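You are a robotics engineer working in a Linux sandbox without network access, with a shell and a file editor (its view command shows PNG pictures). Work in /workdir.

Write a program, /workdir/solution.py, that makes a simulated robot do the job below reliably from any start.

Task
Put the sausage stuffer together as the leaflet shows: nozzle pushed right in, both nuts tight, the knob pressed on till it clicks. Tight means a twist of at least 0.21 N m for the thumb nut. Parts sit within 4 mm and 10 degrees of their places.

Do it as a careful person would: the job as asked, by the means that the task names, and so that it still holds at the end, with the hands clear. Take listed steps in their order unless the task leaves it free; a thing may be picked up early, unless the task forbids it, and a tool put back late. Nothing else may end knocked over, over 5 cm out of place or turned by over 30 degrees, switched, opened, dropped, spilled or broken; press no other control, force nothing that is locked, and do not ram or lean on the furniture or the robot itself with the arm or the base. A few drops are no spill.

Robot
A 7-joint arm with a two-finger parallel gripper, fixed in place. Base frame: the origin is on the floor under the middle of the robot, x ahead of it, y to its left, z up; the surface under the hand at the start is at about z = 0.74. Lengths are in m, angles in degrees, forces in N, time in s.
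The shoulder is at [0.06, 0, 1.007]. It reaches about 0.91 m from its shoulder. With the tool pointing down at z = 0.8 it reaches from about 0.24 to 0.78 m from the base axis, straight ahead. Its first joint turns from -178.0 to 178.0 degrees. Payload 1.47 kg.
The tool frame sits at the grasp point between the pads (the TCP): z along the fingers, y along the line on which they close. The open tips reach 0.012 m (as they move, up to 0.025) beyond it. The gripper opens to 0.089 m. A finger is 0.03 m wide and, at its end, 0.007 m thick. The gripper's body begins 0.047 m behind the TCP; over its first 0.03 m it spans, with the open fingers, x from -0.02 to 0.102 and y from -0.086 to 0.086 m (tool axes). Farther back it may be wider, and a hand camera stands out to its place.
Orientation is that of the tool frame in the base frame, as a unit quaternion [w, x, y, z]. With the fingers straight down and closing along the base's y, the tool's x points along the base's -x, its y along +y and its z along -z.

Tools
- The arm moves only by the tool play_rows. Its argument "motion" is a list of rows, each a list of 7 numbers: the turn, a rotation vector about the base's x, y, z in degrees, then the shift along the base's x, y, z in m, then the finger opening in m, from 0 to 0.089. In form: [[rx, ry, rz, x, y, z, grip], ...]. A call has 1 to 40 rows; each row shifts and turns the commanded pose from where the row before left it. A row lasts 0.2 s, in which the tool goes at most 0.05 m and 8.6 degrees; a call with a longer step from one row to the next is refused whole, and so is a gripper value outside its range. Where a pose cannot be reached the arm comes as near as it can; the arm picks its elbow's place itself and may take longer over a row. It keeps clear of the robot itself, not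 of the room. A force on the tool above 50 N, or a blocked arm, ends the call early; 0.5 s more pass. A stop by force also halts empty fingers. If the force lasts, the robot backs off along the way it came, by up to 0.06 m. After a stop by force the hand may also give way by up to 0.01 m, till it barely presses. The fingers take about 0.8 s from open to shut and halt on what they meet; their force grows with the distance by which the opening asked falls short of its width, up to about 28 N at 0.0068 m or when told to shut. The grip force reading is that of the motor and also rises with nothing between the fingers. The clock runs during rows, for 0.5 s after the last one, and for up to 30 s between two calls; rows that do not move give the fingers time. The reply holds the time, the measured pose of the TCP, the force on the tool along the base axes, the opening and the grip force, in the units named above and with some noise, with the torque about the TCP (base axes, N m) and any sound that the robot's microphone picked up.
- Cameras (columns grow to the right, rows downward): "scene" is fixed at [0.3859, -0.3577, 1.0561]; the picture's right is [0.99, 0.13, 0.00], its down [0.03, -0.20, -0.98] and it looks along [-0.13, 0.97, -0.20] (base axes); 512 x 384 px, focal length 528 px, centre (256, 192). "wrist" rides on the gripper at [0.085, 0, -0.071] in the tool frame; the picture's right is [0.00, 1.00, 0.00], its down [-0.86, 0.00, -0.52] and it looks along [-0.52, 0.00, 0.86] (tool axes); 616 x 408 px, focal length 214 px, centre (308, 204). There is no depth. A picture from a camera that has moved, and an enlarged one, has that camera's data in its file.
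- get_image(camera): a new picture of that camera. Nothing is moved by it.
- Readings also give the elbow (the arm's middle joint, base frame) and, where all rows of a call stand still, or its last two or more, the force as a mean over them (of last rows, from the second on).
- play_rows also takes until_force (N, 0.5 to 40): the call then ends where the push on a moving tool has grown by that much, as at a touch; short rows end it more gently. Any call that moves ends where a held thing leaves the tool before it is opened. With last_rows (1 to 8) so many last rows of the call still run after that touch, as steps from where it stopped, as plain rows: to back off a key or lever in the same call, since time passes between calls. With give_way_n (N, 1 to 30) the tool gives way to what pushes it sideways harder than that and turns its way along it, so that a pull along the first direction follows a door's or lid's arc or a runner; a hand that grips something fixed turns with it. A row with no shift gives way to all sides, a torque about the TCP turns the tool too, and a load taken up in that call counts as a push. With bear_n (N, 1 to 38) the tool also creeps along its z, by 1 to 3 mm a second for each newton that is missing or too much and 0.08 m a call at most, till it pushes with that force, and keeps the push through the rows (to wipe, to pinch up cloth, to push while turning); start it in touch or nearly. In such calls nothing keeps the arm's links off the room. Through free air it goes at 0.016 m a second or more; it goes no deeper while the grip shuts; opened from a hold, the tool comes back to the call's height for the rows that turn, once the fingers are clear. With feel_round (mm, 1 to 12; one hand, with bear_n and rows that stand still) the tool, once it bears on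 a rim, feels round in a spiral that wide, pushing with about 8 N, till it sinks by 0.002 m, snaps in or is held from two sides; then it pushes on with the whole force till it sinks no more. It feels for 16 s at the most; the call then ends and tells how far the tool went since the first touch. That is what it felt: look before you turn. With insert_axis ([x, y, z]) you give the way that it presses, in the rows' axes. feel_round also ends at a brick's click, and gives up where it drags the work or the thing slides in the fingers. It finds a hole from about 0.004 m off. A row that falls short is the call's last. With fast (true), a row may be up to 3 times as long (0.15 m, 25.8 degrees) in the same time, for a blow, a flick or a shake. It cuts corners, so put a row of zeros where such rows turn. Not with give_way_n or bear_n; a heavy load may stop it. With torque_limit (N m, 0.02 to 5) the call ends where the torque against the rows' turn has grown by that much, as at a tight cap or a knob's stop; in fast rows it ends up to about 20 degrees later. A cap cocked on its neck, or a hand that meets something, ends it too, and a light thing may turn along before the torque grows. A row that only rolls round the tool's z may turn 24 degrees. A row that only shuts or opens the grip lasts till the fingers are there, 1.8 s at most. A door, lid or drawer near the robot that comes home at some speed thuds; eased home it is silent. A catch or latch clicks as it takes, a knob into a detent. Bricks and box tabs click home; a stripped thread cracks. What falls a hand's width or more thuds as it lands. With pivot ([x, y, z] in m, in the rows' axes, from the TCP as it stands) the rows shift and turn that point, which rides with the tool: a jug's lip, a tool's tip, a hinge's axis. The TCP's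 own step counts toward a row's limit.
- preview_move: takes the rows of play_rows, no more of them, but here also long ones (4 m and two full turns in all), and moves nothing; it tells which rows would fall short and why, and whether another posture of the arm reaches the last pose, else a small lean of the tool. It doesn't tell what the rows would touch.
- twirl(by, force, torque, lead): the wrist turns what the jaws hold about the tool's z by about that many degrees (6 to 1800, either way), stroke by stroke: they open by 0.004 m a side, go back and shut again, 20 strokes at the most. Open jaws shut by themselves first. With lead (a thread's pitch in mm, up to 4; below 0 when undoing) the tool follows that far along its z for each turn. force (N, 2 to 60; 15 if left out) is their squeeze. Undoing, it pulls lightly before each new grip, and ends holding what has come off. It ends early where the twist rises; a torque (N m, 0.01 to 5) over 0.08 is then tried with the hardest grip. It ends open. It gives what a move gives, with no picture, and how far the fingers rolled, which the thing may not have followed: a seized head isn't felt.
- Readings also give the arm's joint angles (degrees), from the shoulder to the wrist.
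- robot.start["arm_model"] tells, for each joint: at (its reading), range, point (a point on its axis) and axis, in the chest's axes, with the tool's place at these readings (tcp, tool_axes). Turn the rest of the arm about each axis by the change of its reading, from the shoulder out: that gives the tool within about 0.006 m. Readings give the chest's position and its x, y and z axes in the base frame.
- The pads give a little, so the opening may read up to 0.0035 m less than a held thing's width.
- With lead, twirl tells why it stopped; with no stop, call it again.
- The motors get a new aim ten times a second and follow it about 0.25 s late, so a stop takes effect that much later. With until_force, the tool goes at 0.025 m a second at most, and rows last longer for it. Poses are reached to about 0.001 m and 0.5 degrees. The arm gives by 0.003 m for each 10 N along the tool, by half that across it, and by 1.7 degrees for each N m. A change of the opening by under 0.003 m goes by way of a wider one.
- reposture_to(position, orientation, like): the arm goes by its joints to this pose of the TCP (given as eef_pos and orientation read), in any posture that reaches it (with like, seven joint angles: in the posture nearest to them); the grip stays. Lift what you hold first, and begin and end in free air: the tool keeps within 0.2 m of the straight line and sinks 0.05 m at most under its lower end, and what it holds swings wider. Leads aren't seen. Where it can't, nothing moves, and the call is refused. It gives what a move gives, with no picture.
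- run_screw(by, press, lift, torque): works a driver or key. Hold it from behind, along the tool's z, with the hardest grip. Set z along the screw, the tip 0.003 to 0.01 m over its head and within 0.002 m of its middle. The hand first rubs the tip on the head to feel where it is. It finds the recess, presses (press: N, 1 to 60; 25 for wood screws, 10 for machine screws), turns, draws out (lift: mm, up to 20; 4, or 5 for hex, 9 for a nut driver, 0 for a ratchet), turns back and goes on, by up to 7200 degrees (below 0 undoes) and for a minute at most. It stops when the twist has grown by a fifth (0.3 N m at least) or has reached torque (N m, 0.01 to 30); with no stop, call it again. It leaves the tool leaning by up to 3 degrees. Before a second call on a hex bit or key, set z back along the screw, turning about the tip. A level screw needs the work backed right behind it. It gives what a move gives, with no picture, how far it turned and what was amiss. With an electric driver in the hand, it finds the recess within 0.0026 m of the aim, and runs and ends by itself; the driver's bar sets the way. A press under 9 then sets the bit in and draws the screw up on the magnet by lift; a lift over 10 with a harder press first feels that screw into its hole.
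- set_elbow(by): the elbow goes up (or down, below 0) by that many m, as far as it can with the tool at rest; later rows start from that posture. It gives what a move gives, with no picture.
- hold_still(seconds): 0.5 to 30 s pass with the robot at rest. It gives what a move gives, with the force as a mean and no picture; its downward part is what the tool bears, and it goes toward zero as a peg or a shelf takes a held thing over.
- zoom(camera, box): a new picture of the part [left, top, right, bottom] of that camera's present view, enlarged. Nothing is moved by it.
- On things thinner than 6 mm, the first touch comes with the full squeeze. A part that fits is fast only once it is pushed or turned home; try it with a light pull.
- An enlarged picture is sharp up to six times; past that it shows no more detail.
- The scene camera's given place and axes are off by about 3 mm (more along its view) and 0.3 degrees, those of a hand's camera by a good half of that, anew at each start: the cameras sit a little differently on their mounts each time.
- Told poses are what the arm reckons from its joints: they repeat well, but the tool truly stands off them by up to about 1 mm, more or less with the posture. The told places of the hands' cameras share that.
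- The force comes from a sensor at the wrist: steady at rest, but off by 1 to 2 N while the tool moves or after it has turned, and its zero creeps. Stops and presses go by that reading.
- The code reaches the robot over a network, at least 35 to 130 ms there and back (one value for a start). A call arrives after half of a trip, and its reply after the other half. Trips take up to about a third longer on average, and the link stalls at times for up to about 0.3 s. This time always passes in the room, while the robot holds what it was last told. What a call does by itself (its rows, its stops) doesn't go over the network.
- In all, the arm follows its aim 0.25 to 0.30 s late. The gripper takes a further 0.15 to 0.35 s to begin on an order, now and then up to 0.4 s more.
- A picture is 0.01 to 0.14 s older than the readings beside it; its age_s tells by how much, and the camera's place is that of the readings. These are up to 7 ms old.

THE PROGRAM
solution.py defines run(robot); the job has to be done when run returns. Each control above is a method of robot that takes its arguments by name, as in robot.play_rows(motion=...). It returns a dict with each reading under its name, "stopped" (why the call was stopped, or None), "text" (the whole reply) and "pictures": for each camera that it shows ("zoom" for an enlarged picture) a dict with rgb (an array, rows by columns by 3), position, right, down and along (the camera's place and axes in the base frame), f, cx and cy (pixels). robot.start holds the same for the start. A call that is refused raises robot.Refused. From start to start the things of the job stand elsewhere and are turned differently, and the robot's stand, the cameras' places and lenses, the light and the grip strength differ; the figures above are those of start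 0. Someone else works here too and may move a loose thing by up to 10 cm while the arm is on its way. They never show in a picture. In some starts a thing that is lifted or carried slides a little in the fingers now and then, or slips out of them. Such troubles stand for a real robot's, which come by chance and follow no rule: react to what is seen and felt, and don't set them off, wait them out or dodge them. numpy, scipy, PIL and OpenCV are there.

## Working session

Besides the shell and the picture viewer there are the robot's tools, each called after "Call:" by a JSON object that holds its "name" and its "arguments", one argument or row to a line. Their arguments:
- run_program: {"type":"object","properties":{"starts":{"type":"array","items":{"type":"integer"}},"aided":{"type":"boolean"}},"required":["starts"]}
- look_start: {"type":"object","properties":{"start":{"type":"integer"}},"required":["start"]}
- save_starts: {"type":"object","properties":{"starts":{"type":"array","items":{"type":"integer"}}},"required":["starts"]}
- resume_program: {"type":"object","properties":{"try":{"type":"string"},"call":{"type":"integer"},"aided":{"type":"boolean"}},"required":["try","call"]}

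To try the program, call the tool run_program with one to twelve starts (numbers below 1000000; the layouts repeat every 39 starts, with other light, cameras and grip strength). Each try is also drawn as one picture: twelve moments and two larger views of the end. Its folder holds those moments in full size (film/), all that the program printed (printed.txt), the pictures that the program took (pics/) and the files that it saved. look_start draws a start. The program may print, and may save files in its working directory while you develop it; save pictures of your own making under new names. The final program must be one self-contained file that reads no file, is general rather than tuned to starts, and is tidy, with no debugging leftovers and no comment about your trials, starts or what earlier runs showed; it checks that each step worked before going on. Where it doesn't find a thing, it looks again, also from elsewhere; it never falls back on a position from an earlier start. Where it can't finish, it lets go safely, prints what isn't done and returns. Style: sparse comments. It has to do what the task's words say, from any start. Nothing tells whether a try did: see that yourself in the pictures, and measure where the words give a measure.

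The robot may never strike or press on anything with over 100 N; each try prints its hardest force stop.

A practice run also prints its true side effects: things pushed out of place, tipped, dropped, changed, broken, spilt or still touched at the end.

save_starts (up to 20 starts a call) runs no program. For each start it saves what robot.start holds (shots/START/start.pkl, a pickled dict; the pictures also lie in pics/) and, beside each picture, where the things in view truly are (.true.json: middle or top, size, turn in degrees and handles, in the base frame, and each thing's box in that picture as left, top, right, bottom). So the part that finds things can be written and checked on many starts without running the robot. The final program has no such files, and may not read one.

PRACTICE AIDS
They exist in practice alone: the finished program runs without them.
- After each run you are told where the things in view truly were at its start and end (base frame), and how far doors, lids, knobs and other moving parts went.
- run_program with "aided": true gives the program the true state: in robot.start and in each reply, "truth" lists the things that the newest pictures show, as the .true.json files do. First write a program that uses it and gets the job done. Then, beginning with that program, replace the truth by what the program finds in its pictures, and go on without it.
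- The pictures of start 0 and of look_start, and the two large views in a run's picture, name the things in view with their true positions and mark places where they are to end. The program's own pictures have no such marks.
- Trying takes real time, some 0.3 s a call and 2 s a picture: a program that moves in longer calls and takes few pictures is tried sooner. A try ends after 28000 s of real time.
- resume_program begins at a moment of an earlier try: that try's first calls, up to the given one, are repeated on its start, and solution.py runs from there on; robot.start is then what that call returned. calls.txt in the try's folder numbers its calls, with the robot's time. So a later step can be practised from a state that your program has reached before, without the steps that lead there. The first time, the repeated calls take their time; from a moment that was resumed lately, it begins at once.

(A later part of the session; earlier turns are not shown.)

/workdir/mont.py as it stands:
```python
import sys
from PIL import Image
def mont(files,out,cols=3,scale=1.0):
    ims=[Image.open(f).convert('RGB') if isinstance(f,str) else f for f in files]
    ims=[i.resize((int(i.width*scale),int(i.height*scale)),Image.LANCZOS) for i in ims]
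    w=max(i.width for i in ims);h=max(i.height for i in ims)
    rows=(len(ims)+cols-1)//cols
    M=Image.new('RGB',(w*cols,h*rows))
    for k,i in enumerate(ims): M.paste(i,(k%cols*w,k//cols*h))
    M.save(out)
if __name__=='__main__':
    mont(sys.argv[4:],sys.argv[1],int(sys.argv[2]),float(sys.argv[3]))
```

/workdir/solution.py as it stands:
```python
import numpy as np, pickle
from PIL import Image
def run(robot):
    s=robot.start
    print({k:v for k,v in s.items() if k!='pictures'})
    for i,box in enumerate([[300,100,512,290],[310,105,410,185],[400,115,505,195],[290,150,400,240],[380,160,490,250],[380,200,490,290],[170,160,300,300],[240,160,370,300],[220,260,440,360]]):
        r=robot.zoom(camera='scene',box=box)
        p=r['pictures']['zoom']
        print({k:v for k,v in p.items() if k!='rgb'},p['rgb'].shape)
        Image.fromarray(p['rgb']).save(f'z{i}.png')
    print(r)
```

View /workdir/tmp/m.png

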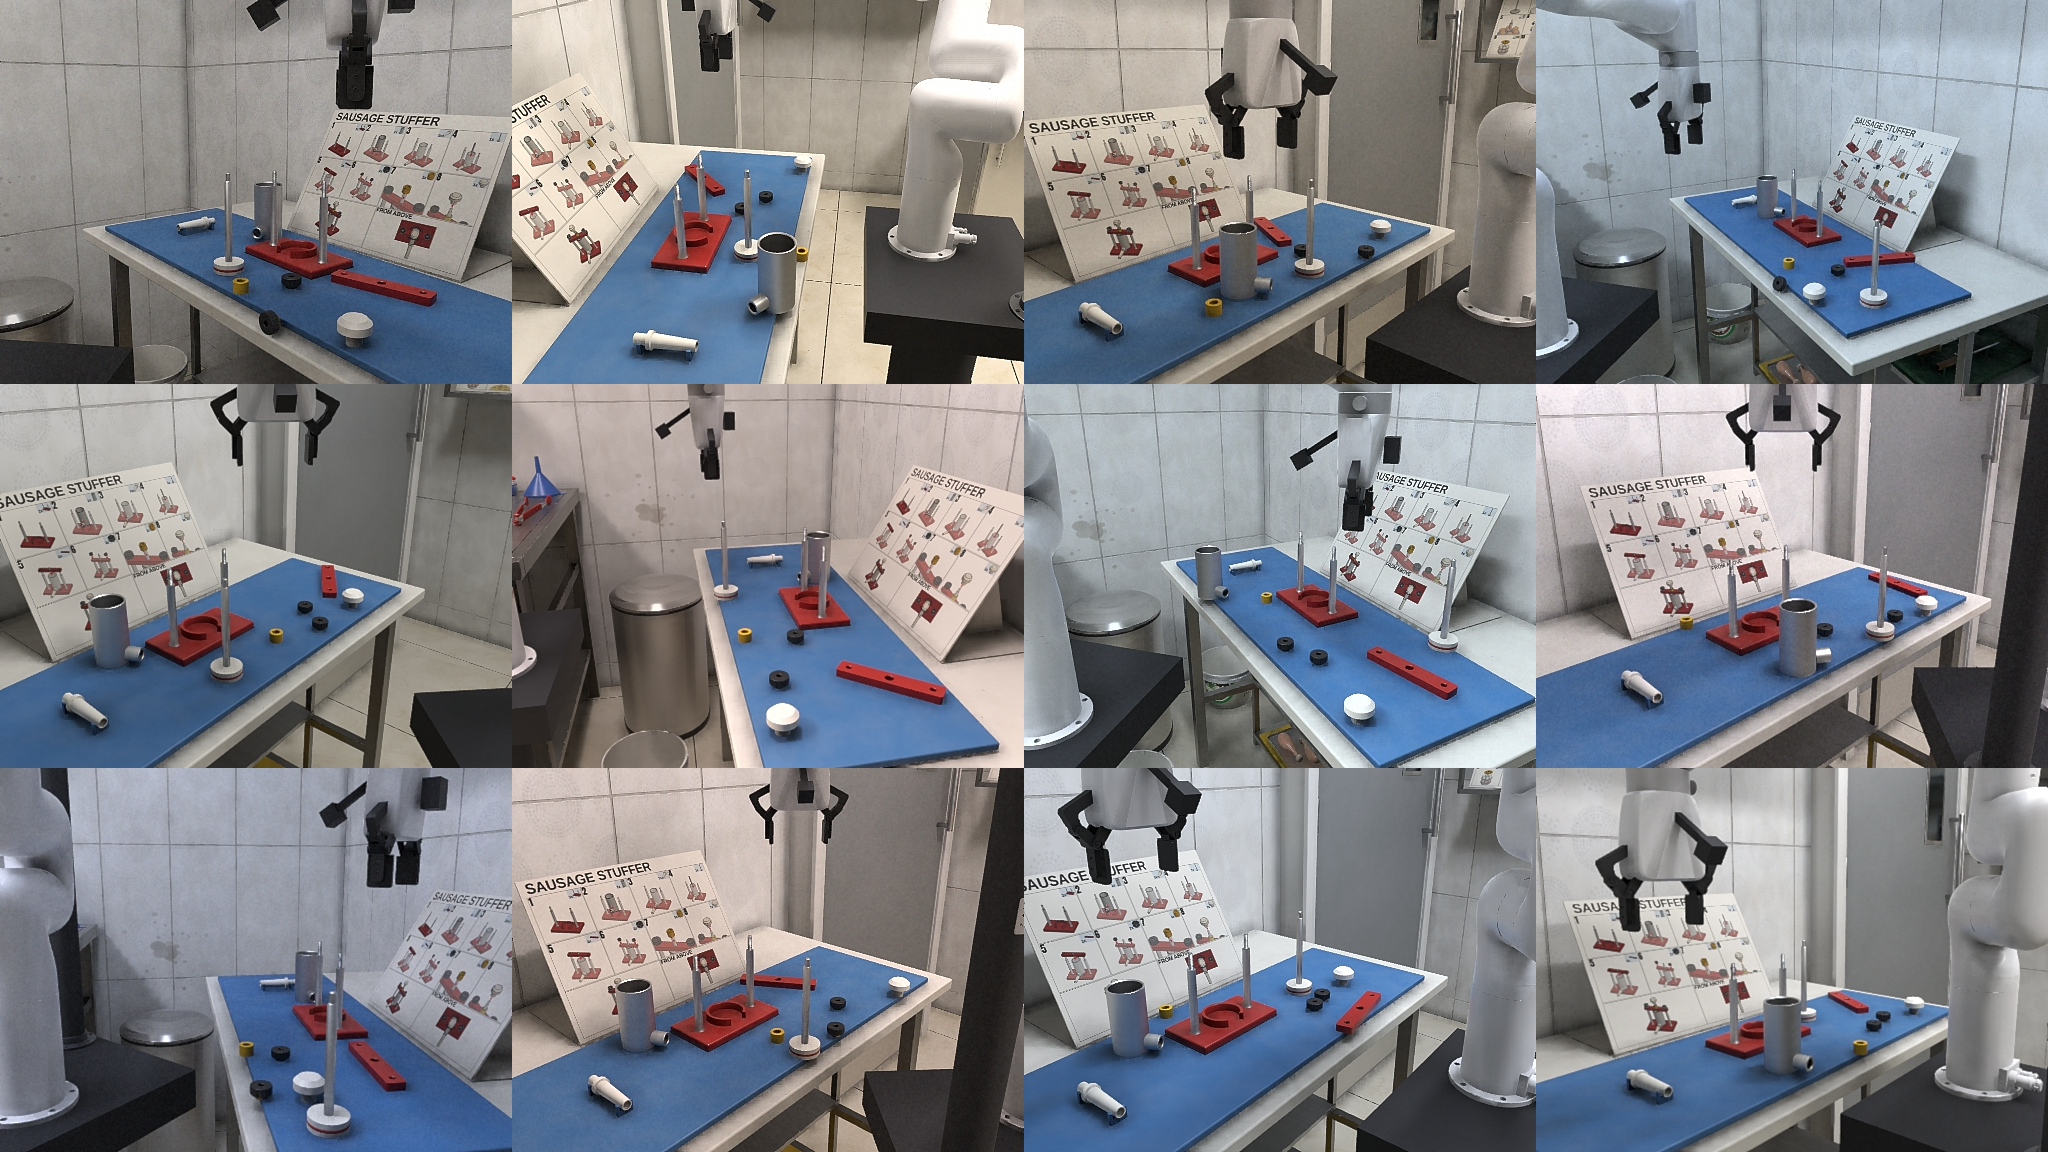

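View /workdir/tmp/m3.png

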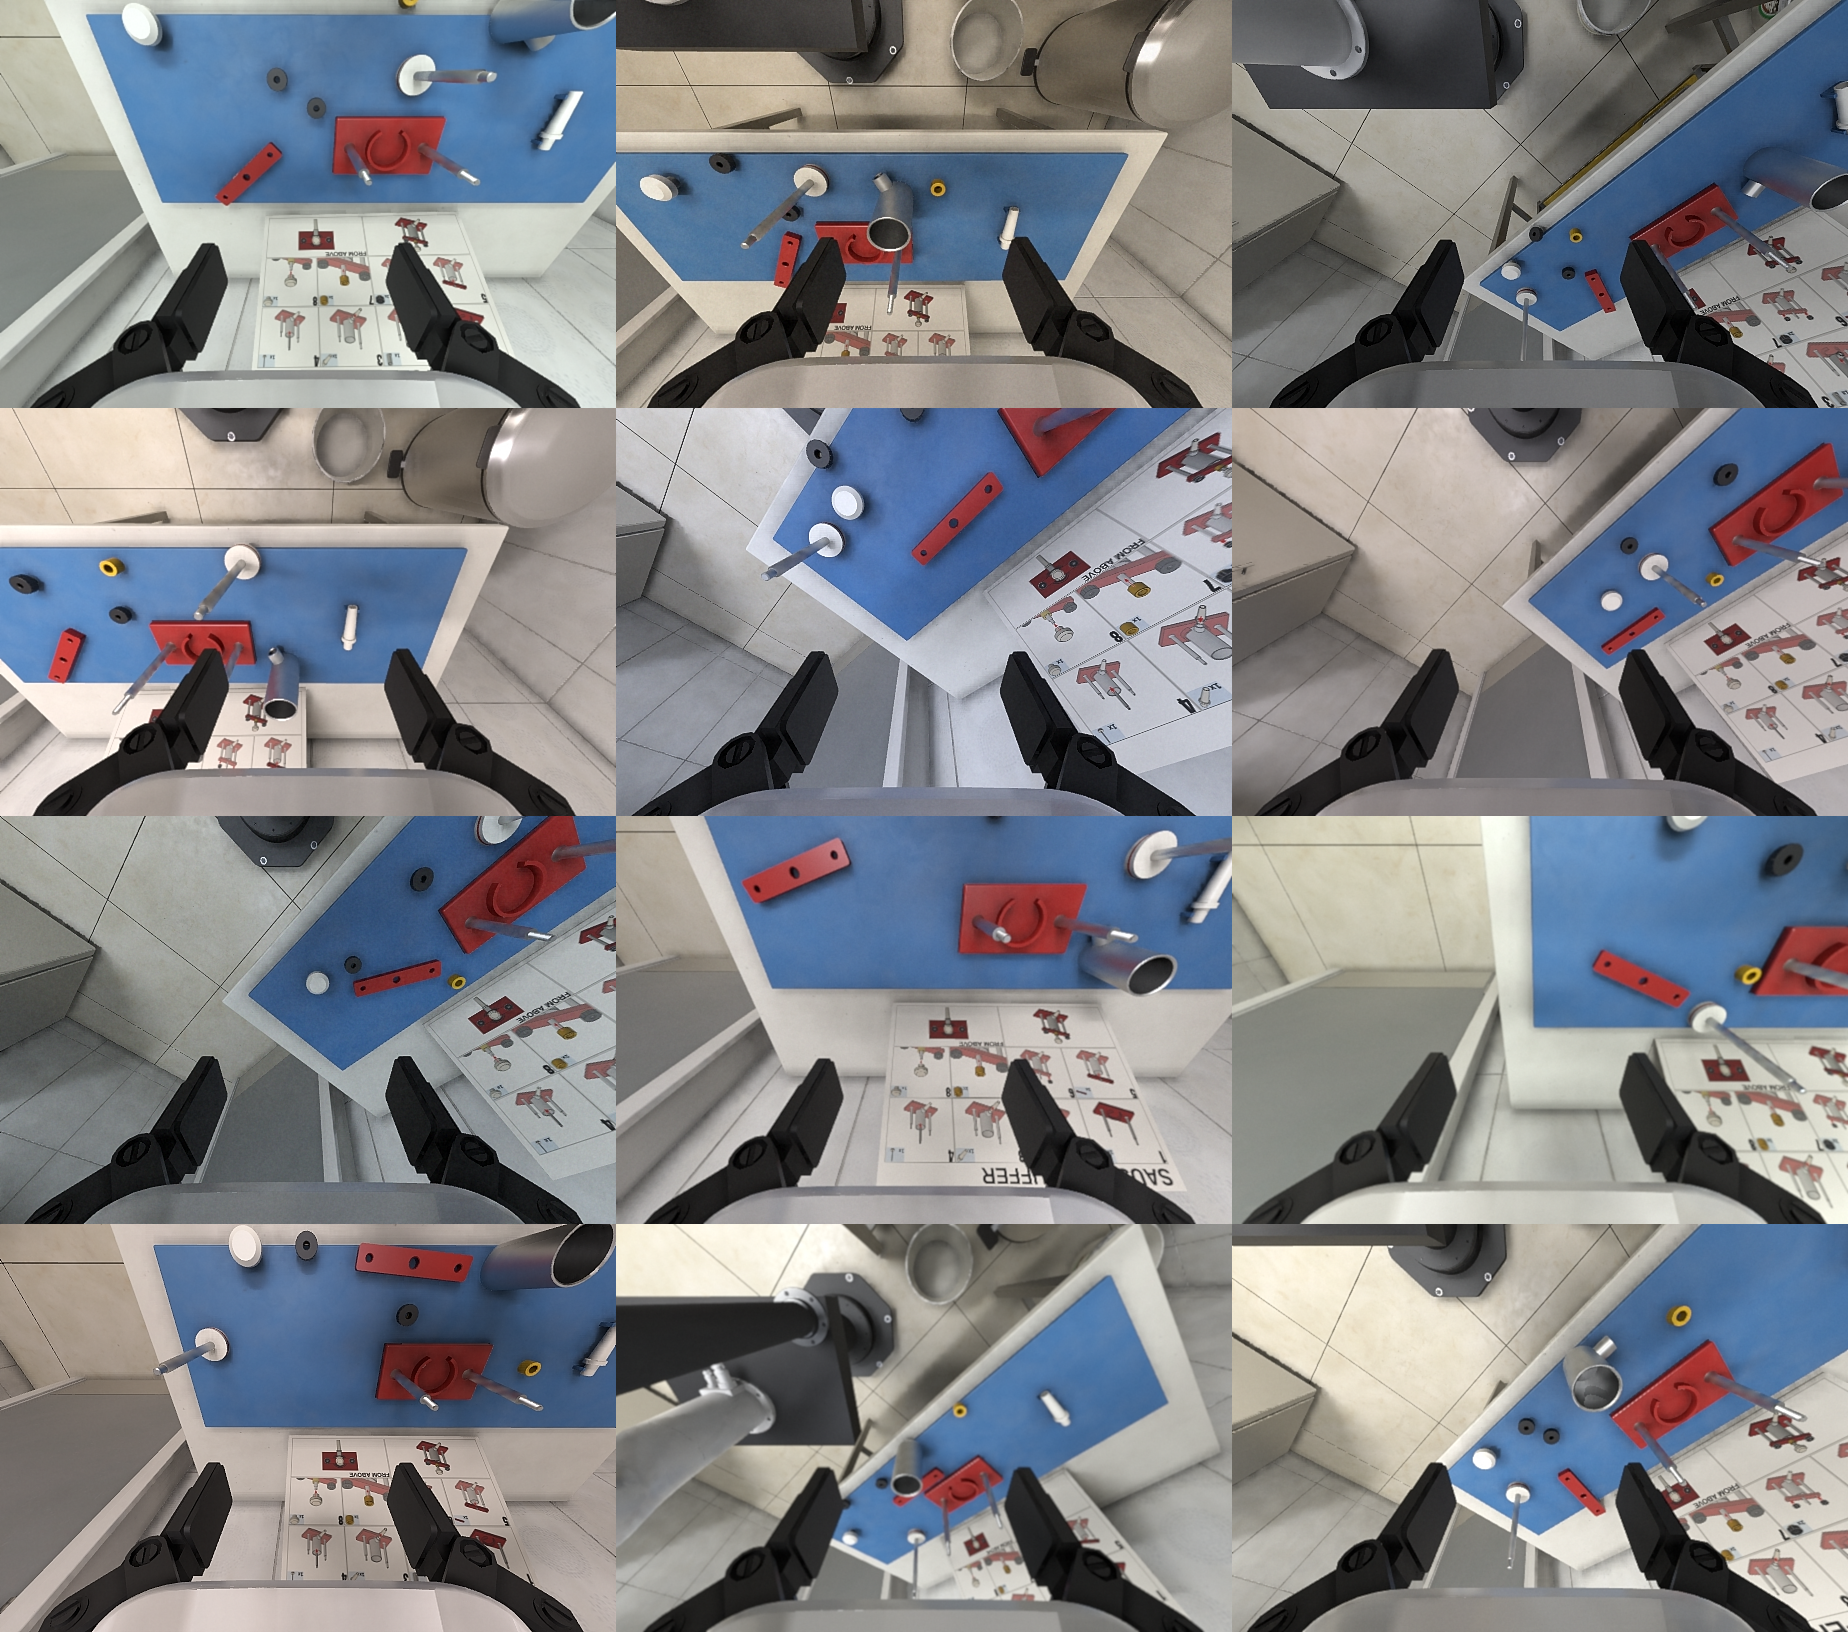

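```bash
cd /workdir; cat > lib0.py <<'E'
import numpy as np, pickle, time
from PIL import Image
from scipy.spatial.transform import Rotation as Rot
def quatR(q): return Rot.from_quat([q[1],q[2],q[3],q[0]]).as_matrix()
def down(yaw):
    # tool x heading = yaw+180
    return Rot.from_euler('z',yaw,degrees=True).as_matrix()@np.diag([-1.,1,-1])
def rv(axis,deg):
    a=np.array(axis,float);return Rot.from_rotvec(a/np.linalg.norm(a)*np.radians(deg)).as_matrix()
class Arm:
    def __init__(s,robot):
        s.r=robot; s.last=robot.start; s.grip=0.089; s.shots=[]
        s.p=np.array(s.last['eef_pos']); s.R=quatR(s.last['orientation'])
    def note(s,r,tag=''):
        s.last=r
        print(tag,'t',r['time_s'],'p',r['eef_pos'],'err',np.round((np.array(r['eef_pos'])-s.p)*1000,1),'aerr',np.round(Rot.from_matrix(quatR(r['orientation'])@s.R.T).as_rotvec(degrees=True),2),'F',r['contact_force'],'M',r['moment'],'g',r['grip_width'],r['grip_force'],'q',r['joint angles'],r['stopped'],[l for l in r['text'].split('\n') if l.split(':')[0] not in('time_s','eef_pos','orientation','contact_force','moment','grip_width','grip_force','joint angles','elbow','chest position','chest axes')])
        return r
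    def sync(s):
        s.p=np.array(s.last['eef_pos']); s.R=quatR(s.last['orientation'])
    def go(s,p=None,R=None,grip=None,step=0.045,astep=8,tag='',hold=0,**k):
        p=s.p if p is None else np.array(p,float); R=s.R if R is None else R
        if grip is not None: s.grip=grip
        d=p-s.p; w=Rot.from_matrix(R@s.R.T).as_rotvec(degrees=True)
        n=int(max(1,np.ceil(np.linalg.norm(d)/step),np.ceil(np.linalg.norm(w)/astep)))
        rows=[[*(w/n),*(d/n),s.grip]]*n+[[0]*6+[s.grip]]*hold
        rows=[[float(x) for x in r] for r in rows]
        s.p=p;s.R=R
        for i in range(0,len(rows),40):
            r=s.note(s.r.play_rows(motion=rows[i:i+40],**k),tag)
            if r['stopped']: s.sync();break
        return r
    def shot(s,name,cam='wrist',at=None,half=None):
        if at is None: r=s.r.get_image(camera=cam);p=r['pictures'][cam]
        else:
            c=s.cam(cam); d=np.array(at)-c['position']; z=d@c['along']
            u=c['cx']+c['f']*(d@c['right'])/z; v=c['cy']+c['f']*(d@c['down'])/z; h=half*c['f']/z
            H,W=c['rgb'].shape[:2]; w=h*W/H
            u=np.clip(u,w,W-w);v=np.clip(v,h,H-h)
            r=s.r.zoom(camera=cam,box=[float(u-w),float(v-h),float(u+w),float(v+h)]);p=r['pictures']['zoom']
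        Image.fromarray(p['rgb']).save(name+'.png')
        pickle.dump(dict(pic=p,pos=r['eef_pos'],quat=r['orientation'],grip=r['grip_width'],truth=r.get('truth'),q=r['joint angles']),open(name+'.pkl','wb'))
        return p
    def cam(s,cam):
        c=dict(s.r.start['pictures'][cam])
        if cam=='wrist':
            R0=quatR(s.r.start['orientation']);p0=np.array(s.r.start['eef_pos'])
            R=quatR(s.last['orientation']);p=np.array(s.last['eef_pos']);D=R@R0.T
            c['position']=p+D@(c['position']-p0)
            for k in('right','down','along'):c[k]=D@c[k]
        return c
E
cat > e1.py <<'E'
def run(robot):
    a=Arm(robot); T=robot.start['truth']
    print([m for m in dir(robot) if not m.startswith('_')])
    def g(n,i=0): return np.array([t for t in T if n in t['name']][i]['centre'])
    t0=time.time()
    r=a.go(a.p+[0,0,-0.03]); print(r.keys(), r['pictures'].keys(), time.time()-t0); print(r['text'])
    a.go([0.25,0.42,1.0],down(45));print(time.time()-t0)
    a.shot('ov');print(time.time()-t0)
    for i,gw in enumerate([0.089,0.06,0.03,0.0]):
        a.go(grip=gw,hold=1); a.shot(f'grip{i}'); a.shot(f'gripS{i}','scene',a.p+[0,0,0.07],0.11)
    a.go(grip=0.089)
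    a.go(R=down(90)); a.shot('gripS4','scene',a.p+[0,0,0.07],0.11)
    a.go(R=down(0)); a.shot('gripS5','scene',a.p+[0,0,0.07],0.11)
    for n,z in [('frame',0.96),('barrel',0.94),('nozzle',0.85),('piston',0.97),('ring',0.95),('nut',0.85),('knob',0.85),('crossbar',0.85)]:
        c=g(n)
        a.go([*a.p[:2],1.0])
        a.go([c[0]+0.03,c[1]+0.03,1.0],down(45)); a.go([*a.p[:2],z])
        a.shot(n+'_w'); a.shot(n+'_z',at=c,half={'frame':.1,'barrel':.08,'piston':.08,'crossbar':.09,'nozzle':.05}.get(n,.035))
    a.go([*a.p[:2],1.1])
    for n in ['frame','barrel','nozzle','piston','ring','nut','knob','crossbar']:
        a.shot(n+'_s','scene',g(n),half={'frame':.09,'barrel':.065,'piston':.09,'crossbar':.06}.get(n,.04))
    print(time.time()-t0)
E
cat lib0.py e1.py > solution.py
```

```text
(no output)
```

Call:
{"name": "run_program", "arguments": {
  "starts": [4],
  "aided": true
}}

```text
start 4: the program crashed; ended at 3 s after 3 calls; force stops 0; side effects: none; picture: runs/004_start4/film.png
truly, at the start (base frame, m): stuffer barrel middle [0.275, 0.678, 0.809], turned -20.0 degrees; stuffer nozzle middle [0.124, 0.704, 0.771], turned -45.0 degrees; stuffer piston middle [0.219, 0.503, 0.837], turned -100.0 degrees; stuffer crossbar middle [0.569, 0.262, 0.76], turned -10.0 degrees; stop ring middle [0.322, 0.412, 0.763], turned -102.0 degrees; thumb nut middle [0.36, 0.325, 0.763], turned 81.0 degrees; thumb nut middle [0.431, 0.34, 0.763], turned 31.0 degrees; palm knob middle [0.447, 0.24, 0.771], turned 28.0 degrees; stuffer frame middle [0.346, 0.544, 0.83], turned -45.0 degrees; long blue board middle [0.325, 0.523, 0.756], turned -45.0 degrees
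truly, at the end (base frame, m): stuffer barrel middle [0.275, 0.678, 0.809], turned -20.0 degrees; stuffer nozzle middle [0.124, 0.704, 0.771], turned -45.0 degrees; stuffer piston middle [0.219, 0.503, 0.837], turned -100.0 degrees; stuffer crossbar middle [0.569, 0.262, 0.76], turned -10.0 degrees; stop ring middle [0.322, 0.412, 0.763], turned -102.0 degrees; thumb nut middle [0.36, 0.325, 0.763], turned 81.0 degrees; thumb nut middle [0.431, 0.34, 0.763], turned 31.0 degrees; palm knob middle [0.447, 0.24, 0.771], turned 28.0 degrees; stuffer frame middle [0.346, 0.544, 0.83], turned -45.0 degrees; long blue board middle [0.325, 0.523, 0.756], turned -45.0 degrees; sausage stuffer leaflet middle [0.516, 0.714, 0.873], turned -45.0 degrees
['Refused', 'start']
 t 0.8 p [0.2322, 0.4304, 1.0674] err [-0.2 -0.1  0.7] aerr [0. 0. 0.] F [-0.2, 0.3, 0.3] M [-0.04, -0.02, 0.01] g 0.089 0.1 q [65.6, -3.1, 2.6, 103.9, 0.2, 79.2, -111.9] None ["joints allow a turn about the tool's z of: [280.0, -60.0]"]
dict_keys(['stopped', 'text', 'time_s', 'eef_pos', 'orientation', 'contact_force', 'moment', 'grip_width', 'grip_force', 'joint angles', 'elbow', "joints allow a turn about the tool's z of", 'chest position', 'chest axes', 'truth', 'pictures']) dict_keys([]) 0.9112551212310791
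time_s: 0.8
eef_pos: [0.2322, 0.4304, 1.0674]
orientation: [0.0, 0.0, 1.0, 0.0]
contact_force: [-0.2, 0.3, 0.3]
moment: [-0.04, -0.02, 0.01]
grip_width: 0.089
grip_force: 0.1
joint angles: [65.6, -3.1, 2.6, 103.9, 0.2, 79.2, -111.9]
elbow: [0.0731, 0.0338, 1.3022]
joints allow a turn about the tool's z of: [280.0, -60.0]
chest position: [-0.0001, 0.0001, 1.007]
chest axes: [[1.0, 0.0, 0.0001], [0.0, 1.0, 0.0], [-0.0001, 0.0, 1.0]]
 t 2.8 p [0.2501, 0.4197, 1.0] err [ 0.1 -0.3  0. ] aerr [-0.09  0.21 -0.44] F [0.1, 0.0, -0.3] M [0.0, 0.01, 0.01] g 0.089 0.0 q [64.3, -2.7, 1.2, 114.4, 0.1, 68.5, -159.1] None ["joints allow a turn about the tool's z of: [330.0, -10.0]"]
2.649120569229126
Traceback (most recent call last):
  File "solution.py", line 58, in run
    a.shot('ov');print(time.time()-t0)
    ~~~~~~^^^^^^
  File "solution.py", line 41, in shot
    pickle.dump(dict(pic=p,pos=r['eef_pos'],quat=r['orientation'],grip=r['grip_width'],truth=r.get('truth'),q=r['joint angles']),open(name+'.pkl','wb'))
                               ~^^^^^^^^^^^
KeyError: 'eef_pos'
```

```bash
cd /workdir; ls runs; cat runs/*start4/printed.txt
```

```text
002_start0
004_start4
['Refused', 'start']
 t 0.8 p [0.2322, 0.4304, 1.0674] err [-0.2 -0.1  0.7] aerr [0. 0. 0.] F [-0.2, 0.3, 0.3] M [-0.04, -0.02, 0.01] g 0.089 0.1 q [65.6, -3.1, 2.6, 103.9, 0.2, 79.2, -111.9] None ["joints allow a turn about the tool's z of: [280.0, -60.0]"]
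dict_keys(['stopped', 'text', 'time_s', 'eef_pos', 'orientation', 'contact_force', 'moment', 'grip_width', 'grip_force', 'joint angles', 'elbow', "joints allow a turn about the tool's z of", 'chest position', 'chest axes', 'truth', 'pictures']) dict_keys([]) 0.9112551212310791
time_s: 0.8
eef_pos: [0.2322, 0.4304, 1.0674]
orientation: [0.0, 0.0, 1.0, 0.0]
contact_force: [-0.2, 0.3, 0.3]
moment: [-0.04, -0.02, 0.01]
grip_width: 0.089
grip_force: 0.1
joint angles: [65.6, -3.1, 2.6, 103.9, 0.2, 79.2, -111.9]
elbow: [0.0731, 0.0338, 1.3022]
joints allow a turn about the tool's z of: [280.0, -60.0]
chest position: [-0.0001, 0.0001, 1.007]
chest axes: [[1.0, 0.0, 0.0001], [0.0, 1.0, 0.0], [-0.0001, 0.0, 1.0]]
 t 2.8 p [0.2501, 0.4197, 1.0] err [ 0.1 -0.3  0. ] aerr [-0.09  0.21 -0.44] F [0.1, 0.0, -0.3] M [0.0, 0.01, 0.01] g 0.089 0.0 q [64.3, -2.7, 1.2, 114.4, 0.1, 68.5, -159.1] None ["joints allow a turn about the tool's z of: [330.0, -10.0]"]
2.649120569229126
Traceback (most recent call last):
  File "solution.py", line 58, in run
    a.shot('ov');print(time.time()-t0)
    ~~~~~~^^^^^^
  File "solution.py", line 41, in shot
    pickle.dump(dict(pic=p,pos=r['eef_pos'],quat=r['orientation'],grip=r['grip_width'],truth=r.get('truth'),q=r['joint angles']),open(name+'.pkl','wb'))
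                               ~^^^^^^^^^^^
KeyError: 'eef_pos'
```

```bash
cd /workdir; sed -i "s/pos=r\['eef_pos'\],quat=r\['orientation'\],grip=r\['grip_width'\],truth=r.get('truth'),q=r\['joint angles'\]/pos=s.last['eef_pos'],quat=s.last['orientation'],grip=s.last['grip_width'],truth=r.get('truth'),q=s.last['joint angles'],text=r['text']/" lib0.py
sed -i "s/down(45)/down(25)/g; s/down(90)/down(-45)/" e1.py; cat lib0.py e1.py > solution.py
```

```text
(no output)
```

Call:
{"name": "run_program", "arguments": {
  "starts": [4],
  "aided": true
}}

```text
start 4: the program ran to its end; ended at 59 s after 69 calls; force stops 0; side effects: none; picture: runs/005_start4/film.png
truly, at the start (base frame, m): stuffer barrel middle [0.275, 0.678, 0.809], turned -20.0 degrees; stuffer nozzle middle [0.124, 0.704, 0.771], turned -45.0 degrees; stuffer piston middle [0.219, 0.503, 0.837], turned -100.0 degrees; stuffer crossbar middle [0.569, 0.262, 0.76], turned -10.0 degrees; stop ring middle [0.322, 0.412, 0.763], turned -102.0 degrees; thumb nut middle [0.36, 0.325, 0.763], turned 81.0 degrees; thumb nut middle [0.431, 0.34, 0.763], turned 31.0 degrees; palm knob middle [0.447, 0.24, 0.771], turned 28.0 degrees; stuffer frame middle [0.346, 0.544, 0.83], turned -45.0 degrees; long blue board middle [0.325, 0.523, 0.756], turned -45.0 degrees
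truly, at the end (base frame, m): stuffer barrel middle [0.275, 0.678, 0.809], turned -20.0 degrees; stuffer nozzle middle [0.124, 0.704, 0.771], turned -45.0 degrees; stuffer piston middle [0.219, 0.503, 0.837], turned -100.0 degrees; stuffer crossbar middle [0.569, 0.262, 0.76], turned -10.0 degrees; stop ring middle [0.322, 0.412, 0.763], turned -102.0 degrees; thumb nut middle [0.36, 0.325, 0.763], turned 81.0 degrees; thumb nut middle [0.431, 0.34, 0.763], turned 31.0 degrees; palm knob middle [0.447, 0.24, 0.771], turned 28.0 degrees
3  -0.3] aerr [-0.02  0.11 -0.18] F [-0.1, 0.0, -0.3] M [-0.01, -0.01, 0.0] g 0.089 0.2 q [49.2, 2.1, -4.2, 109.1, 0.2, 68.8, -159.9] None ["joints allow a turn about the tool's z of: [330.0, -10.0]"]
 t 42.3 p [0.4401, 0.2572, 0.999] err [ 50.1 -97.8  -1. ] aerr [ 0.09  0.14 -0.18] F [-0.2, 0.1, -0.5] M [-0.02, -0.02, -0.01] g 0.089 0.2 q [43.2, -3.1, -9.0, 115.1, -0.4, 68.1, -170.5] None ["joints allow a turn about the tool's z of: [340.0, 0.0]"]
 t 44.5 p [0.4406, 0.2569, 0.8496] err [ 50.6 -98.1  -0.4] aerr [-0.02  0.11 -0.18] F [-0.1, 0.2, -0.4] M [-0.03, -0.01, 0.0] g 0.089 0.1 q [49.0, 7.9, -15.2, 128.7, 3.0, 43.8, -173.1] None ["joints allow a turn about the tool's z of: [360.0, 0.0]"]
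 t 46.4 p [0.4412, 0.2566, 0.9993] err [ 51.2 -98.4  -0.7] aerr [ 0.    0.   -0.18] F [-0.4, 0.0, -0.3] M [0.0, -0.04, 0.0] g 0.089 0.1 q [48.0, -3.1, -13.8, 115.0, -0.8, 68.0, -170.3] None ["joints allow a turn about the tool's z of: [340.0, 0.0]"]
 t 49.5 p [0.528, 0.1718, 0.9996] err [ 51.  -98.2  -0.4] aerr [ 0.2   0.16 -0.04] F [-0.2, -0.1, -0.7] M [0.02, -0.01, 0.0] g 0.089 0.1 q [132.4, -60.8, -74.8, 101.3, -57.9, 97.4, -145.2] None ["joints allow a turn about the tool's z of: [350.0, -30.0]"]
 t 50.9 p [0.5275, 0.172, 0.8498] err [ 50.5 -98.   -0.2] aerr [-0.02  0.11 -0.04] F [0.0, 0.5, -0.5] M [-0.06, 0.01, 0.0] g 0.089 0.0 q [130.9, -69.4, -88.3, 114.0, -70.4, 83.4, -141.0] None ["joints allow a turn about the tool's z of: [350.0, -30.0]"]
 t 52.8 p [0.5278, 0.1721, 1.0001] err [ 50.8 -97.9   0.1] aerr [ 0.11  0.02 -0.04] F [0.3, -0.1, -0.7] M [0.02, 0.04, -0.01] g 0.089 0.0 q [132.3, -60.8, -74.7, 101.5, -58.1, 97.4, -145.1] None ["joints allow a turn about the tool's z of: [350.0, -30.0]"]
 t 54.0 p [0.65, 0.1937, 0.9997] err [ 51.  -98.3  -0.3] aerr [ 0.04  0.36 -0.04] F [0.9, -0.1, -0.2] M [0.0, 0.14, 0.0] g 0.089 0.0 q [158.0, -61.2, -90.9, 65.2, -63.0, 101.1, -159.3] None ["joints allow a turn about the tool's z of: [350.0, -10.0]"]
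 t 55.6 p [0.6506, 0.1942, 0.8491] err [ 51.6 -97.8  -0.9] aerr [-0.02  0.11 -0.04] F [-0.2, 0.1, -0.8] M [-0.02, -0.03, 0.0] g 0.089 0.0 q [151.6, -72.4, -96.1, 81.3, -71.6, 87.0, -153.5] None ["joints allow a turn about the tool's z of: [350.0, -20.0]"]
 t 57.9 p [0.6493, 0.1934, 1.0996] err [ 50.3 -98.6  -0.4] aerr [ 0.22  0.05 -0.04] F [0.3, -0.3, -0.9] M [0.02, 0.04, 0.0] g 0.089 0.1 q [175.5, -55.1, -94.8, 35.8, -64.3, 115.0, -169.3] None ["joints allow a turn about the tool's z of: [340.0, 0.0]"]
108.09124422073364
```

```bash
cd /workdir; cut -c1-330 runs/005_start4/printed.txt | sed -n 16,60p
```

```text
 t 2.3 p [0.2499, 0.4202, 0.9999] err [-0.1  0.2 -0.1] aerr [ 0.2   0.16 -0.18] F [-0.4, -0.2, 0.1] M [0.03, -0.05, 0.01] g 0.089 0.0 q [64.3, -2.8, 1.2, 114.6, 0.3, 68.1, -139.4] None ["joints allow a turn about the tool's z of: [310.0, -30.0]"]
2.6706628799438477
3.9511802196502686
 t 3.6 p [0.2499, 0.4202, 0.9999] err [-0.1  0.2 -0.1] aerr [ 0.09  0.14 -0.04] F [-0.1, -0.2, -0.4] M [0.04, -0.01, 0.0] g 0.089 0.0 q [64.3, -2.7, 1.2, 114.5, 0.3, 68.2, -139.4] None ['mean force: [-0.16, -0.23, -0.37]', "joints allow a turn about the tool's z of: [310.0, -30.0]"]
 t 5.6 p [0.2499, 0.4202, 0.9999] err [-0.1  0.2 -0.1] aerr [ 0.09  0.14 -0.18] F [-0.1, -0.2, -0.4] M [0.03, -0.01, 0.0] g 0.0602 0.0 q [64.3, -2.7, 1.2, 114.6, 0.3, 68.2, -139.4] None ['mean force: [-0.13, -0.18, -0.39]', "joints allow a turn about the tool's z of: [310.0, -30.0]"]
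 t 7.7 p [0.2499, 0.4202, 0.9999] err [-0.1  0.2 -0.1] aerr [ 0.09  0.14 -0.18] F [0.0, 0.1, -0.3] M [-0.01, 0.0, 0.01] g 0.0301 0.0 q [64.3, -2.7, 1.2, 114.6, 0.3, 68.2, -139.4] None ['mean force: [-0.05, -0.02, -0.33]', "joints allow a turn about the tool's z of: [310.0, -30.0]"]
 t 9.7 p [0.2499, 0.4202, 0.9999] err [-0.1  0.2 -0.1] aerr [ 0.09  0.14 -0.04] F [-0.2, -0.2, -0.3] M [0.02, -0.02, 0.0] g 0.0 22.4 q [64.3, -2.7, 1.2, 114.6, 0.3, 68.2, -139.4] None ['mean force: [-0.04, -0.06, -0.32]', "joints allow a turn about the tool's z of: [310.0, -30.0]"]
 t 11.9 p [0.2499, 0.4202, 0.9999] err [-0.1  0.2 -0.1] aerr [ 0.06  0.25 -0.04] F [-0.2, -0.1, -0.2] M [0.02, -0.02, 0.0] g 0.089 0.0 q [64.3, -2.7, 1.2, 114.6, 0.3, 68.2, -139.4] None ['mean force: [-0.14, -0.16, -0.3]', "joints allow a turn about the tool's z of: [310.0, -30.0]"]
 t 14.3 p [0.2499, 0.4202, 0.9999] err [-0.1  0.2 -0.1] aerr [ 0.    0.   -0.03] F [-0.1, -0.3, -0.2] M [0.04, -0.02, 0.0] g 0.089 0.1 q [61.3, -2.8, 4.2, 114.6, 0.3, 68.1, -69.4] None ["joints allow a turn about the tool's z of: [240.0, -100.0]"]
 t 16.3 p [0.2499, 0.4202, 0.9999] err [-0.1  0.2 -0.1] aerr [ 0.11  0.11 -0.11] F [0.0, -0.1, -0.2] M [0.01, 0.01, -0.01] g 0.089 0.0 q [61.3, -2.8, 4.2, 114.7, 0.4, 68.1, -114.5] None ["joints allow a turn about the tool's z of: [290.0, -60.0]"]
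 t 17.4 p [0.25, 0.4202, 0.9999] err [ 0.   0.2 -0.1] aerr [ 0.11  0.11 -0.23] F [0.1, -0.1, -0.2] M [0.02, 0.02, 0.0] g 0.089 0.0 q [61.3, -2.8, 4.2, 114.7, 0.4, 68.1, -114.4] None ['mean force: [0.07, -0.07, -0.17]', "joints allow a turn about the tool's z of: [290.0, -60.0]"]
 t 19.1 p [0.3759, 0.5744, 0.9992] err [-0.1  0.4 -0.8] aerr [-0.3   0.29 -0.04] F [-0.1, -0.3, -0.6] M [0.05, -0.03, 0.0] g 0.089 0.2 q [60.2, 41.8, 1.9, 51.8, -1.1, 86.8, -143.3] None ["joints allow a turn about the tool's z of: [330.0, -30.0]"]
 t 20.7 p [0.376, 0.5746, 0.9613] err [0.  0.6 1.3] aerr [-0.02  0.11 -0.04] F [-0.1, -0.2, -0.2] M [0.03, -0.02, 0.0] g 0.089 0.0 q [59.8, 40.1, 2.3, 60.9, -1.5, 79.1, -143.1] None ["joints allow a turn about the tool's z of: [340.0, -40.0]"]
 t 22.0 p [0.3759, 0.5745, 0.9998] err [-0.1  0.5 -0.2] aerr [-0.02  0.11 -0.04] F [0.0, -0.5, -1.3] M [0.08, 0.01, 0.0] g 0.089 0.0 q [59.7, 41.4, 2.8, 52.4, -1.8, 86.4, -143.0] None ["joints allow a turn about the tool's z of: [330.0, -30.0]"]
 t 23.2 p [0.3562, 0.6106, 1.0011] err [ 51.2 -97.4   1.1] aerr [ 0.    0.   -0.04] F [-0.2, -0.2, -0.3] M [0.04, -0.02, 0.0] g 0.089 0.1 q [63.5, 57.4, 2.6, 24.1, -2.2, 98.5, -140.3] None ['out of reach, approached as far as the arm can: row 2 (row 2: the arm is stretched; short by 0.035 m and 0.0 degrees)', "joints allow a tur
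 t 25.0 p [0.3562, 0.6099, 0.9396] err [ 51.2 -98.1  -0.4] aerr [-0.02  0.11 -0.04] F [-0.1, 0.1, -0.2] M [-0.02, 0.0, 0.01] g 0.089 0.0 q [63.4, 47.6, 1.3, 51.8, -0.9, 80.6, -140.5] None ["joints allow a turn about the tool's z of: [330.0, -40.0]"]
 t 26.6 p [0.3563, 0.6105, 0.9993] err [ 51.3 -97.5  -0.7] aerr [ 0.    0.   -0.04] F [-0.2, -0.2, 0.1] M [0.01, -0.03, 0.0] g 0.089 0.0 q [63.6, 55.6, 1.8, 27.7, -1.5, 96.7, -140.5] None ["joints allow a turn about the tool's z of: [320.0, -30.0]"]
 t 28.1 p [0.206, 0.6357, 1.0002] err [ 52.  -98.3   0.2] aerr [ 0.02 -0.11 -0.18] F [-0.2, -0.1, -0.3] M [0.02, -0.04, 0.0] g 0.089 0.0 q [74.5, 40.1, 4.8, 54.5, -3.3, 85.5, -126.3] None ["joints allow a turn about the tool's z of: [320.0, -50.0]"]
 t 29.6 p [0.2051, 0.6362, 0.8495] err [ 51.1 -97.8  -0.5] aerr [-0.14  0.09 -0.18] F [0.1, -0.1, -0.7] M [0.01, 0.02, 0.0] g 0.089 0.1 q [74.6, 42.9, 3.7, 74.8, -2.8, 62.6, -126.3] None ["joints allow a turn about the tool's z of: [330.0, -60.0]"]
 t 32.4 p [0.2046, 0.6358, 0.999] err [ 50.6 -98.2  -1. ] aerr [-0.02  0.11 -0.18] F [-0.2, 0.1, -0.4] M [-0.01, -0.02, 0.01] g 0.089 0.1 q [75.4, 40.0, 3.3, 55.0, -2.1, 85.2, -126.9] None ["joints allow a turn about the tool's z of: [320.0, -50.0]"]
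 t 34.8 p [0.2994, 0.4355, 0.9997] err [ 50.4 -97.5  -0.3] aerr [ 0.    0.   -0.18] F [-0.2, 0.2, -0.4] M [-0.03, -0.01, 0.0] g 0.089 0.0 q [60.2, 4.1, 1.0, 106.6, 0.0, 69.3, -143.7] None ["joints allow a turn about the tool's z of: [320.0, -30.0]"]
 t 35.6 p [0.2998, 0.4355, 0.9707] err [ 50.8 -97.5   0.7] aerr [ 0.    0.   -0.18] F [-0.3, 0.3, 0.0] M [-0.05, -0.04, 0.01] g 0.089 0.1 q [59.9, 5.1, 1.3, 110.2, -0.1, 64.6, -143.7] None ["joints allow a turn about the tool's z of: [320.0, -30.0]"]
 t 36.9 p [0.2995, 0.4355, 0.9996] err [ 50.5 -97.5  -0.4] aerr [ 0.    0.   -0.18] F [0.0, 0.3, -0.8] M [-0.04, -0.01, -0.01] g 0.089 0.1 q [59.6, 4.1, 1.7, 106.7, -0.1, 69.2, -143.7] None ["joints allow a turn about the tool's z of: [320.0, -30.0]"]
 t 38.3 p [0.4026, 0.3442, 0.999] err [ 50.6 -97.8  -1. ] aerr [ 0.09  0.14 -0.04] F [-0.3, -0.3, -0.6] M [0.04, -0.04, 0.01] g 0.089 0.0 q [50.1, 2.0, -5.1, 109.3, 0.4, 68.8, -160.1] None ["joints allow a turn about the tool's z of: [330.0, -10.0]"]
 t 39.3 p [0.4024, 0.3442, 0.9495] err [ 50.4 -97.8  -0.5] aerr [-0.02  0.11 -0.18] F [0.3, -0.1, -0.4] M [0.01, 0.04, 0.01] g 0.089 0.0 q [49.6, 4.0, -4.6, 115.1, 0.4, 61.0, -160.1] None ["joints allow a turn about the tool's z of: [330.0, -10.0]"]
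 t 40.9 p [0.4027, 0.3447, 0.9997] err [ 50.7 -97.3  -0.3] aerr [-0.02  0.11 -0.18] F [-0.1, 0.0, -0.3] M [-0.01, -0.01, 0.0] g 0.089 0.2 q [49.2, 2.1, -4.2, 109.1, 0.2, 68.8, -159.9] None ["joints allow a turn about the tool's z of: [330.0, -10.0]"]
 t 42.3 p [0.4401, 0.2572, 0.999] err [ 50.1 -97.8  -1. ] aerr [ 0.09  0.14 -0.18] F [-0.2, 0.1, -0.5] M [-0.02, -0.02, -0.01] g 0.089 0.2 q [43.2, -3.1, -9.0, 115.1, -0.4, 68.1, -170.5] None ["joints allow a turn about the tool's z of: [340.0, 0.0]"]
 t 44.5 p [0.4406, 0.2569, 0.8496] err [ 50.6 -98.1  -0.4] aerr [-0.02  0.11 -0.18] F [-0.1, 0.2, -0.4] M [-0.03, -0.01, 0.0] g 0.089 0.1 q [49.0, 7.9, -15.2, 128.7, 3.0, 43.8, -173.1] None ["joints allow a turn about the tool's z of: [360.0, 0.0]"]
 t 46.4 p [0.4412, 0.2566, 0.9993] err [ 51.2 -98.4  -0.7] aerr [ 0.    0.   -0.18] F [-0.4, 0.0, -0.3] M [0.0, -0.04, 0.0] g 0.089 0.1 q [48.0, -3.1, -13.8, 115.0, -0.8, 68.0, -170.3] None ["joints allow a turn about the tool's z of: [340.0, 0.0]"]
 t 49.5 p [0.528, 0.1718, 0.9996] err [ 51.  -98.2  -0.4] aerr [ 0.2   0.16 -0.04] F [-0.2, -0.1, -0.7] M [0.02, -0.01, 0.0] g 0.089 0.1 q [132.4, -60.8, -74.8, 101.3, -57.9, 97.4, -145.2] None ["joints allow a turn about the tool's z of: [350.0, -30.0]"]
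 t 50.9 p [0.5275, 0.172, 0.8498] err [ 50.5 -98.   -0.2] aerr [-0.02  0.11 -0.04] F [0.0, 0.5, -0.5] M [-0.06, 0.01, 0.0] g 0.089 0.0 q [130.9, -69.4, -88.3, 114.0, -70.4, 83.4, -141.0] None ["joints allow a turn about the tool's z of: [350.0, -30.0]"]
 t 52.8 p [0.5278, 0.1721, 1.0001] err [ 50.8 -97.9   0.1] aerr [ 0.11  0.02 -0.04] F [0.3, -0.1, -0.7] M [0.02, 0.04, -0.01] g 0.089 0.0 q [132.3, -60.8, -74.7, 101.5, -58.1, 97.4, -145.1] None ["joints allow a turn about the tool's z of: [350.0, -30.0]"]
 t 54.0 p [0.65, 0.1937, 0.9997] err [ 51.  -98.3  -0.3] aerr [ 0.04  0.36 -0.04] F [0.9, -0.1, -0.2] M [0.0, 0.14, 0.0] g 0.089 0.0 q [158.0, -61.2, -90.9, 65.2, -63.0, 101.1, -159.3] None ["joints allow a turn about the tool's z of: [350.0, -10.0]"]
 t 55.6 p [0.6506, 0.1942, 0.8491] err [ 51.6 -97.8  -0.9] aerr [-0.02  0.11 -0.04] F [-0.2, 0.1, -0.8] M [-0.02, -0.03, 0.0] g 0.089 0.0 q [151.6, -72.4, -96.1, 81.3, -71.6, 87.0, -153.5] None ["joints allow a turn about the tool's z of: [350.0, -20.0]"]
 t 57.9 p [0.6493, 0.1934, 1.0996] err [ 50.3 -98.6  -0.4] aerr [ 0.22  0.05 -0.04] F [0.3, -0.3, -0.9] M [0.02, 0.04, 0.0] g 0.089 0.1 q [175.5, -55.1, -94.8, 35.8, -64.3, 115.0, -169.3] None ["joints allow a turn about the tool's z of: [340.0, 0.0]"]
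108.09124422073364
```

View /workdir/runs/005_start4/film.png

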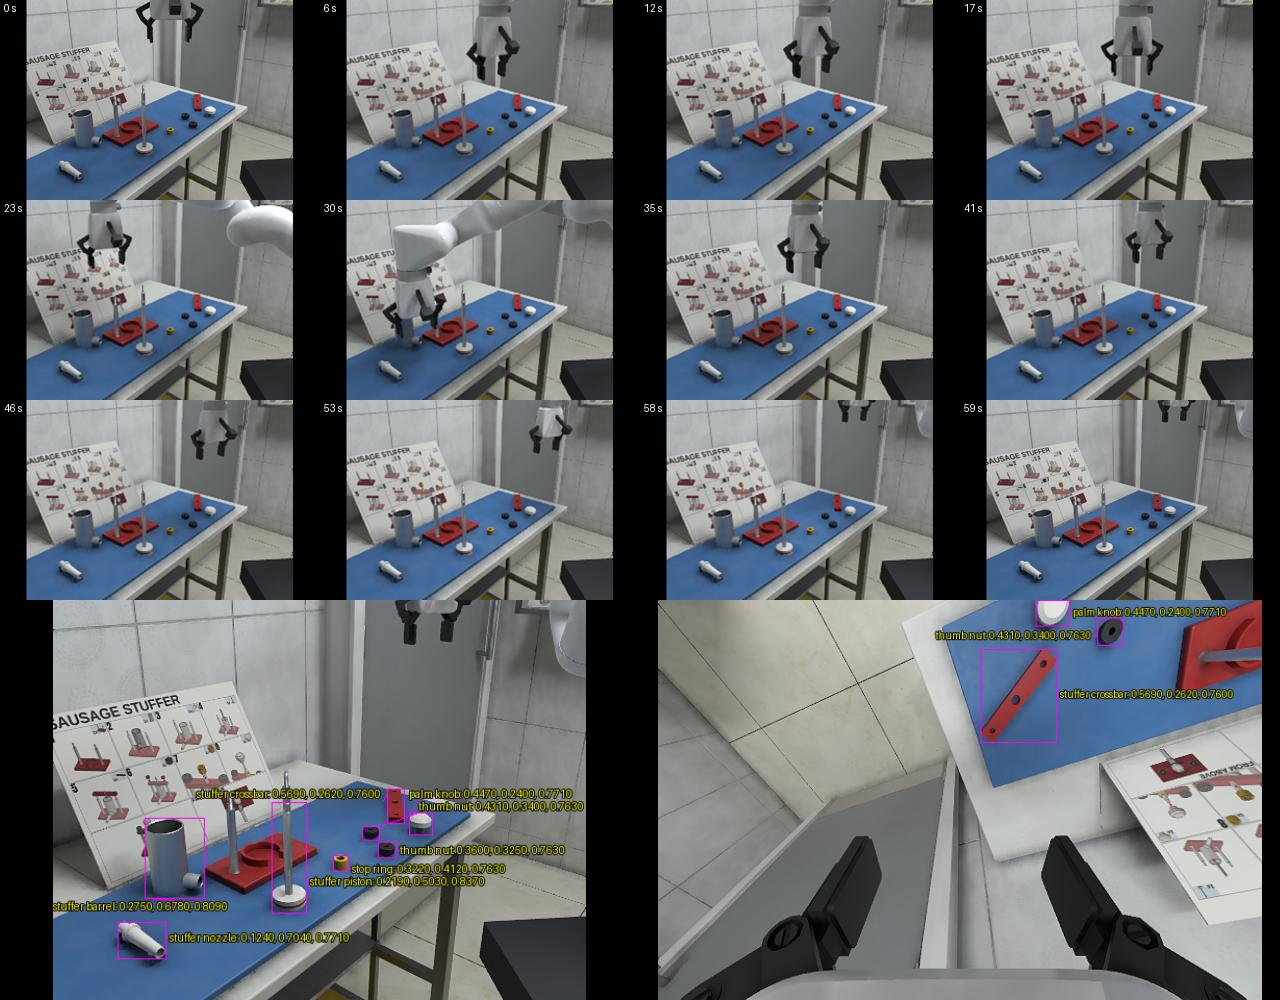

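```bash
cd /workdir/runs/005_start4; python3 ../../mont.py ../../tmp/m.png 3 1.2 gripS?.png; python3 ../../mont.py ../../tmp/m2.png 4 1 *_s.png;  python3 ../../mont.py ../../tmp/m3.png 3 1 grip?.png ov.png frame_w.png frame_z.png barrel_z.png nozzle_z.png piston_z.png nut_z.png knob_z.png
```

```text
(no output)
```

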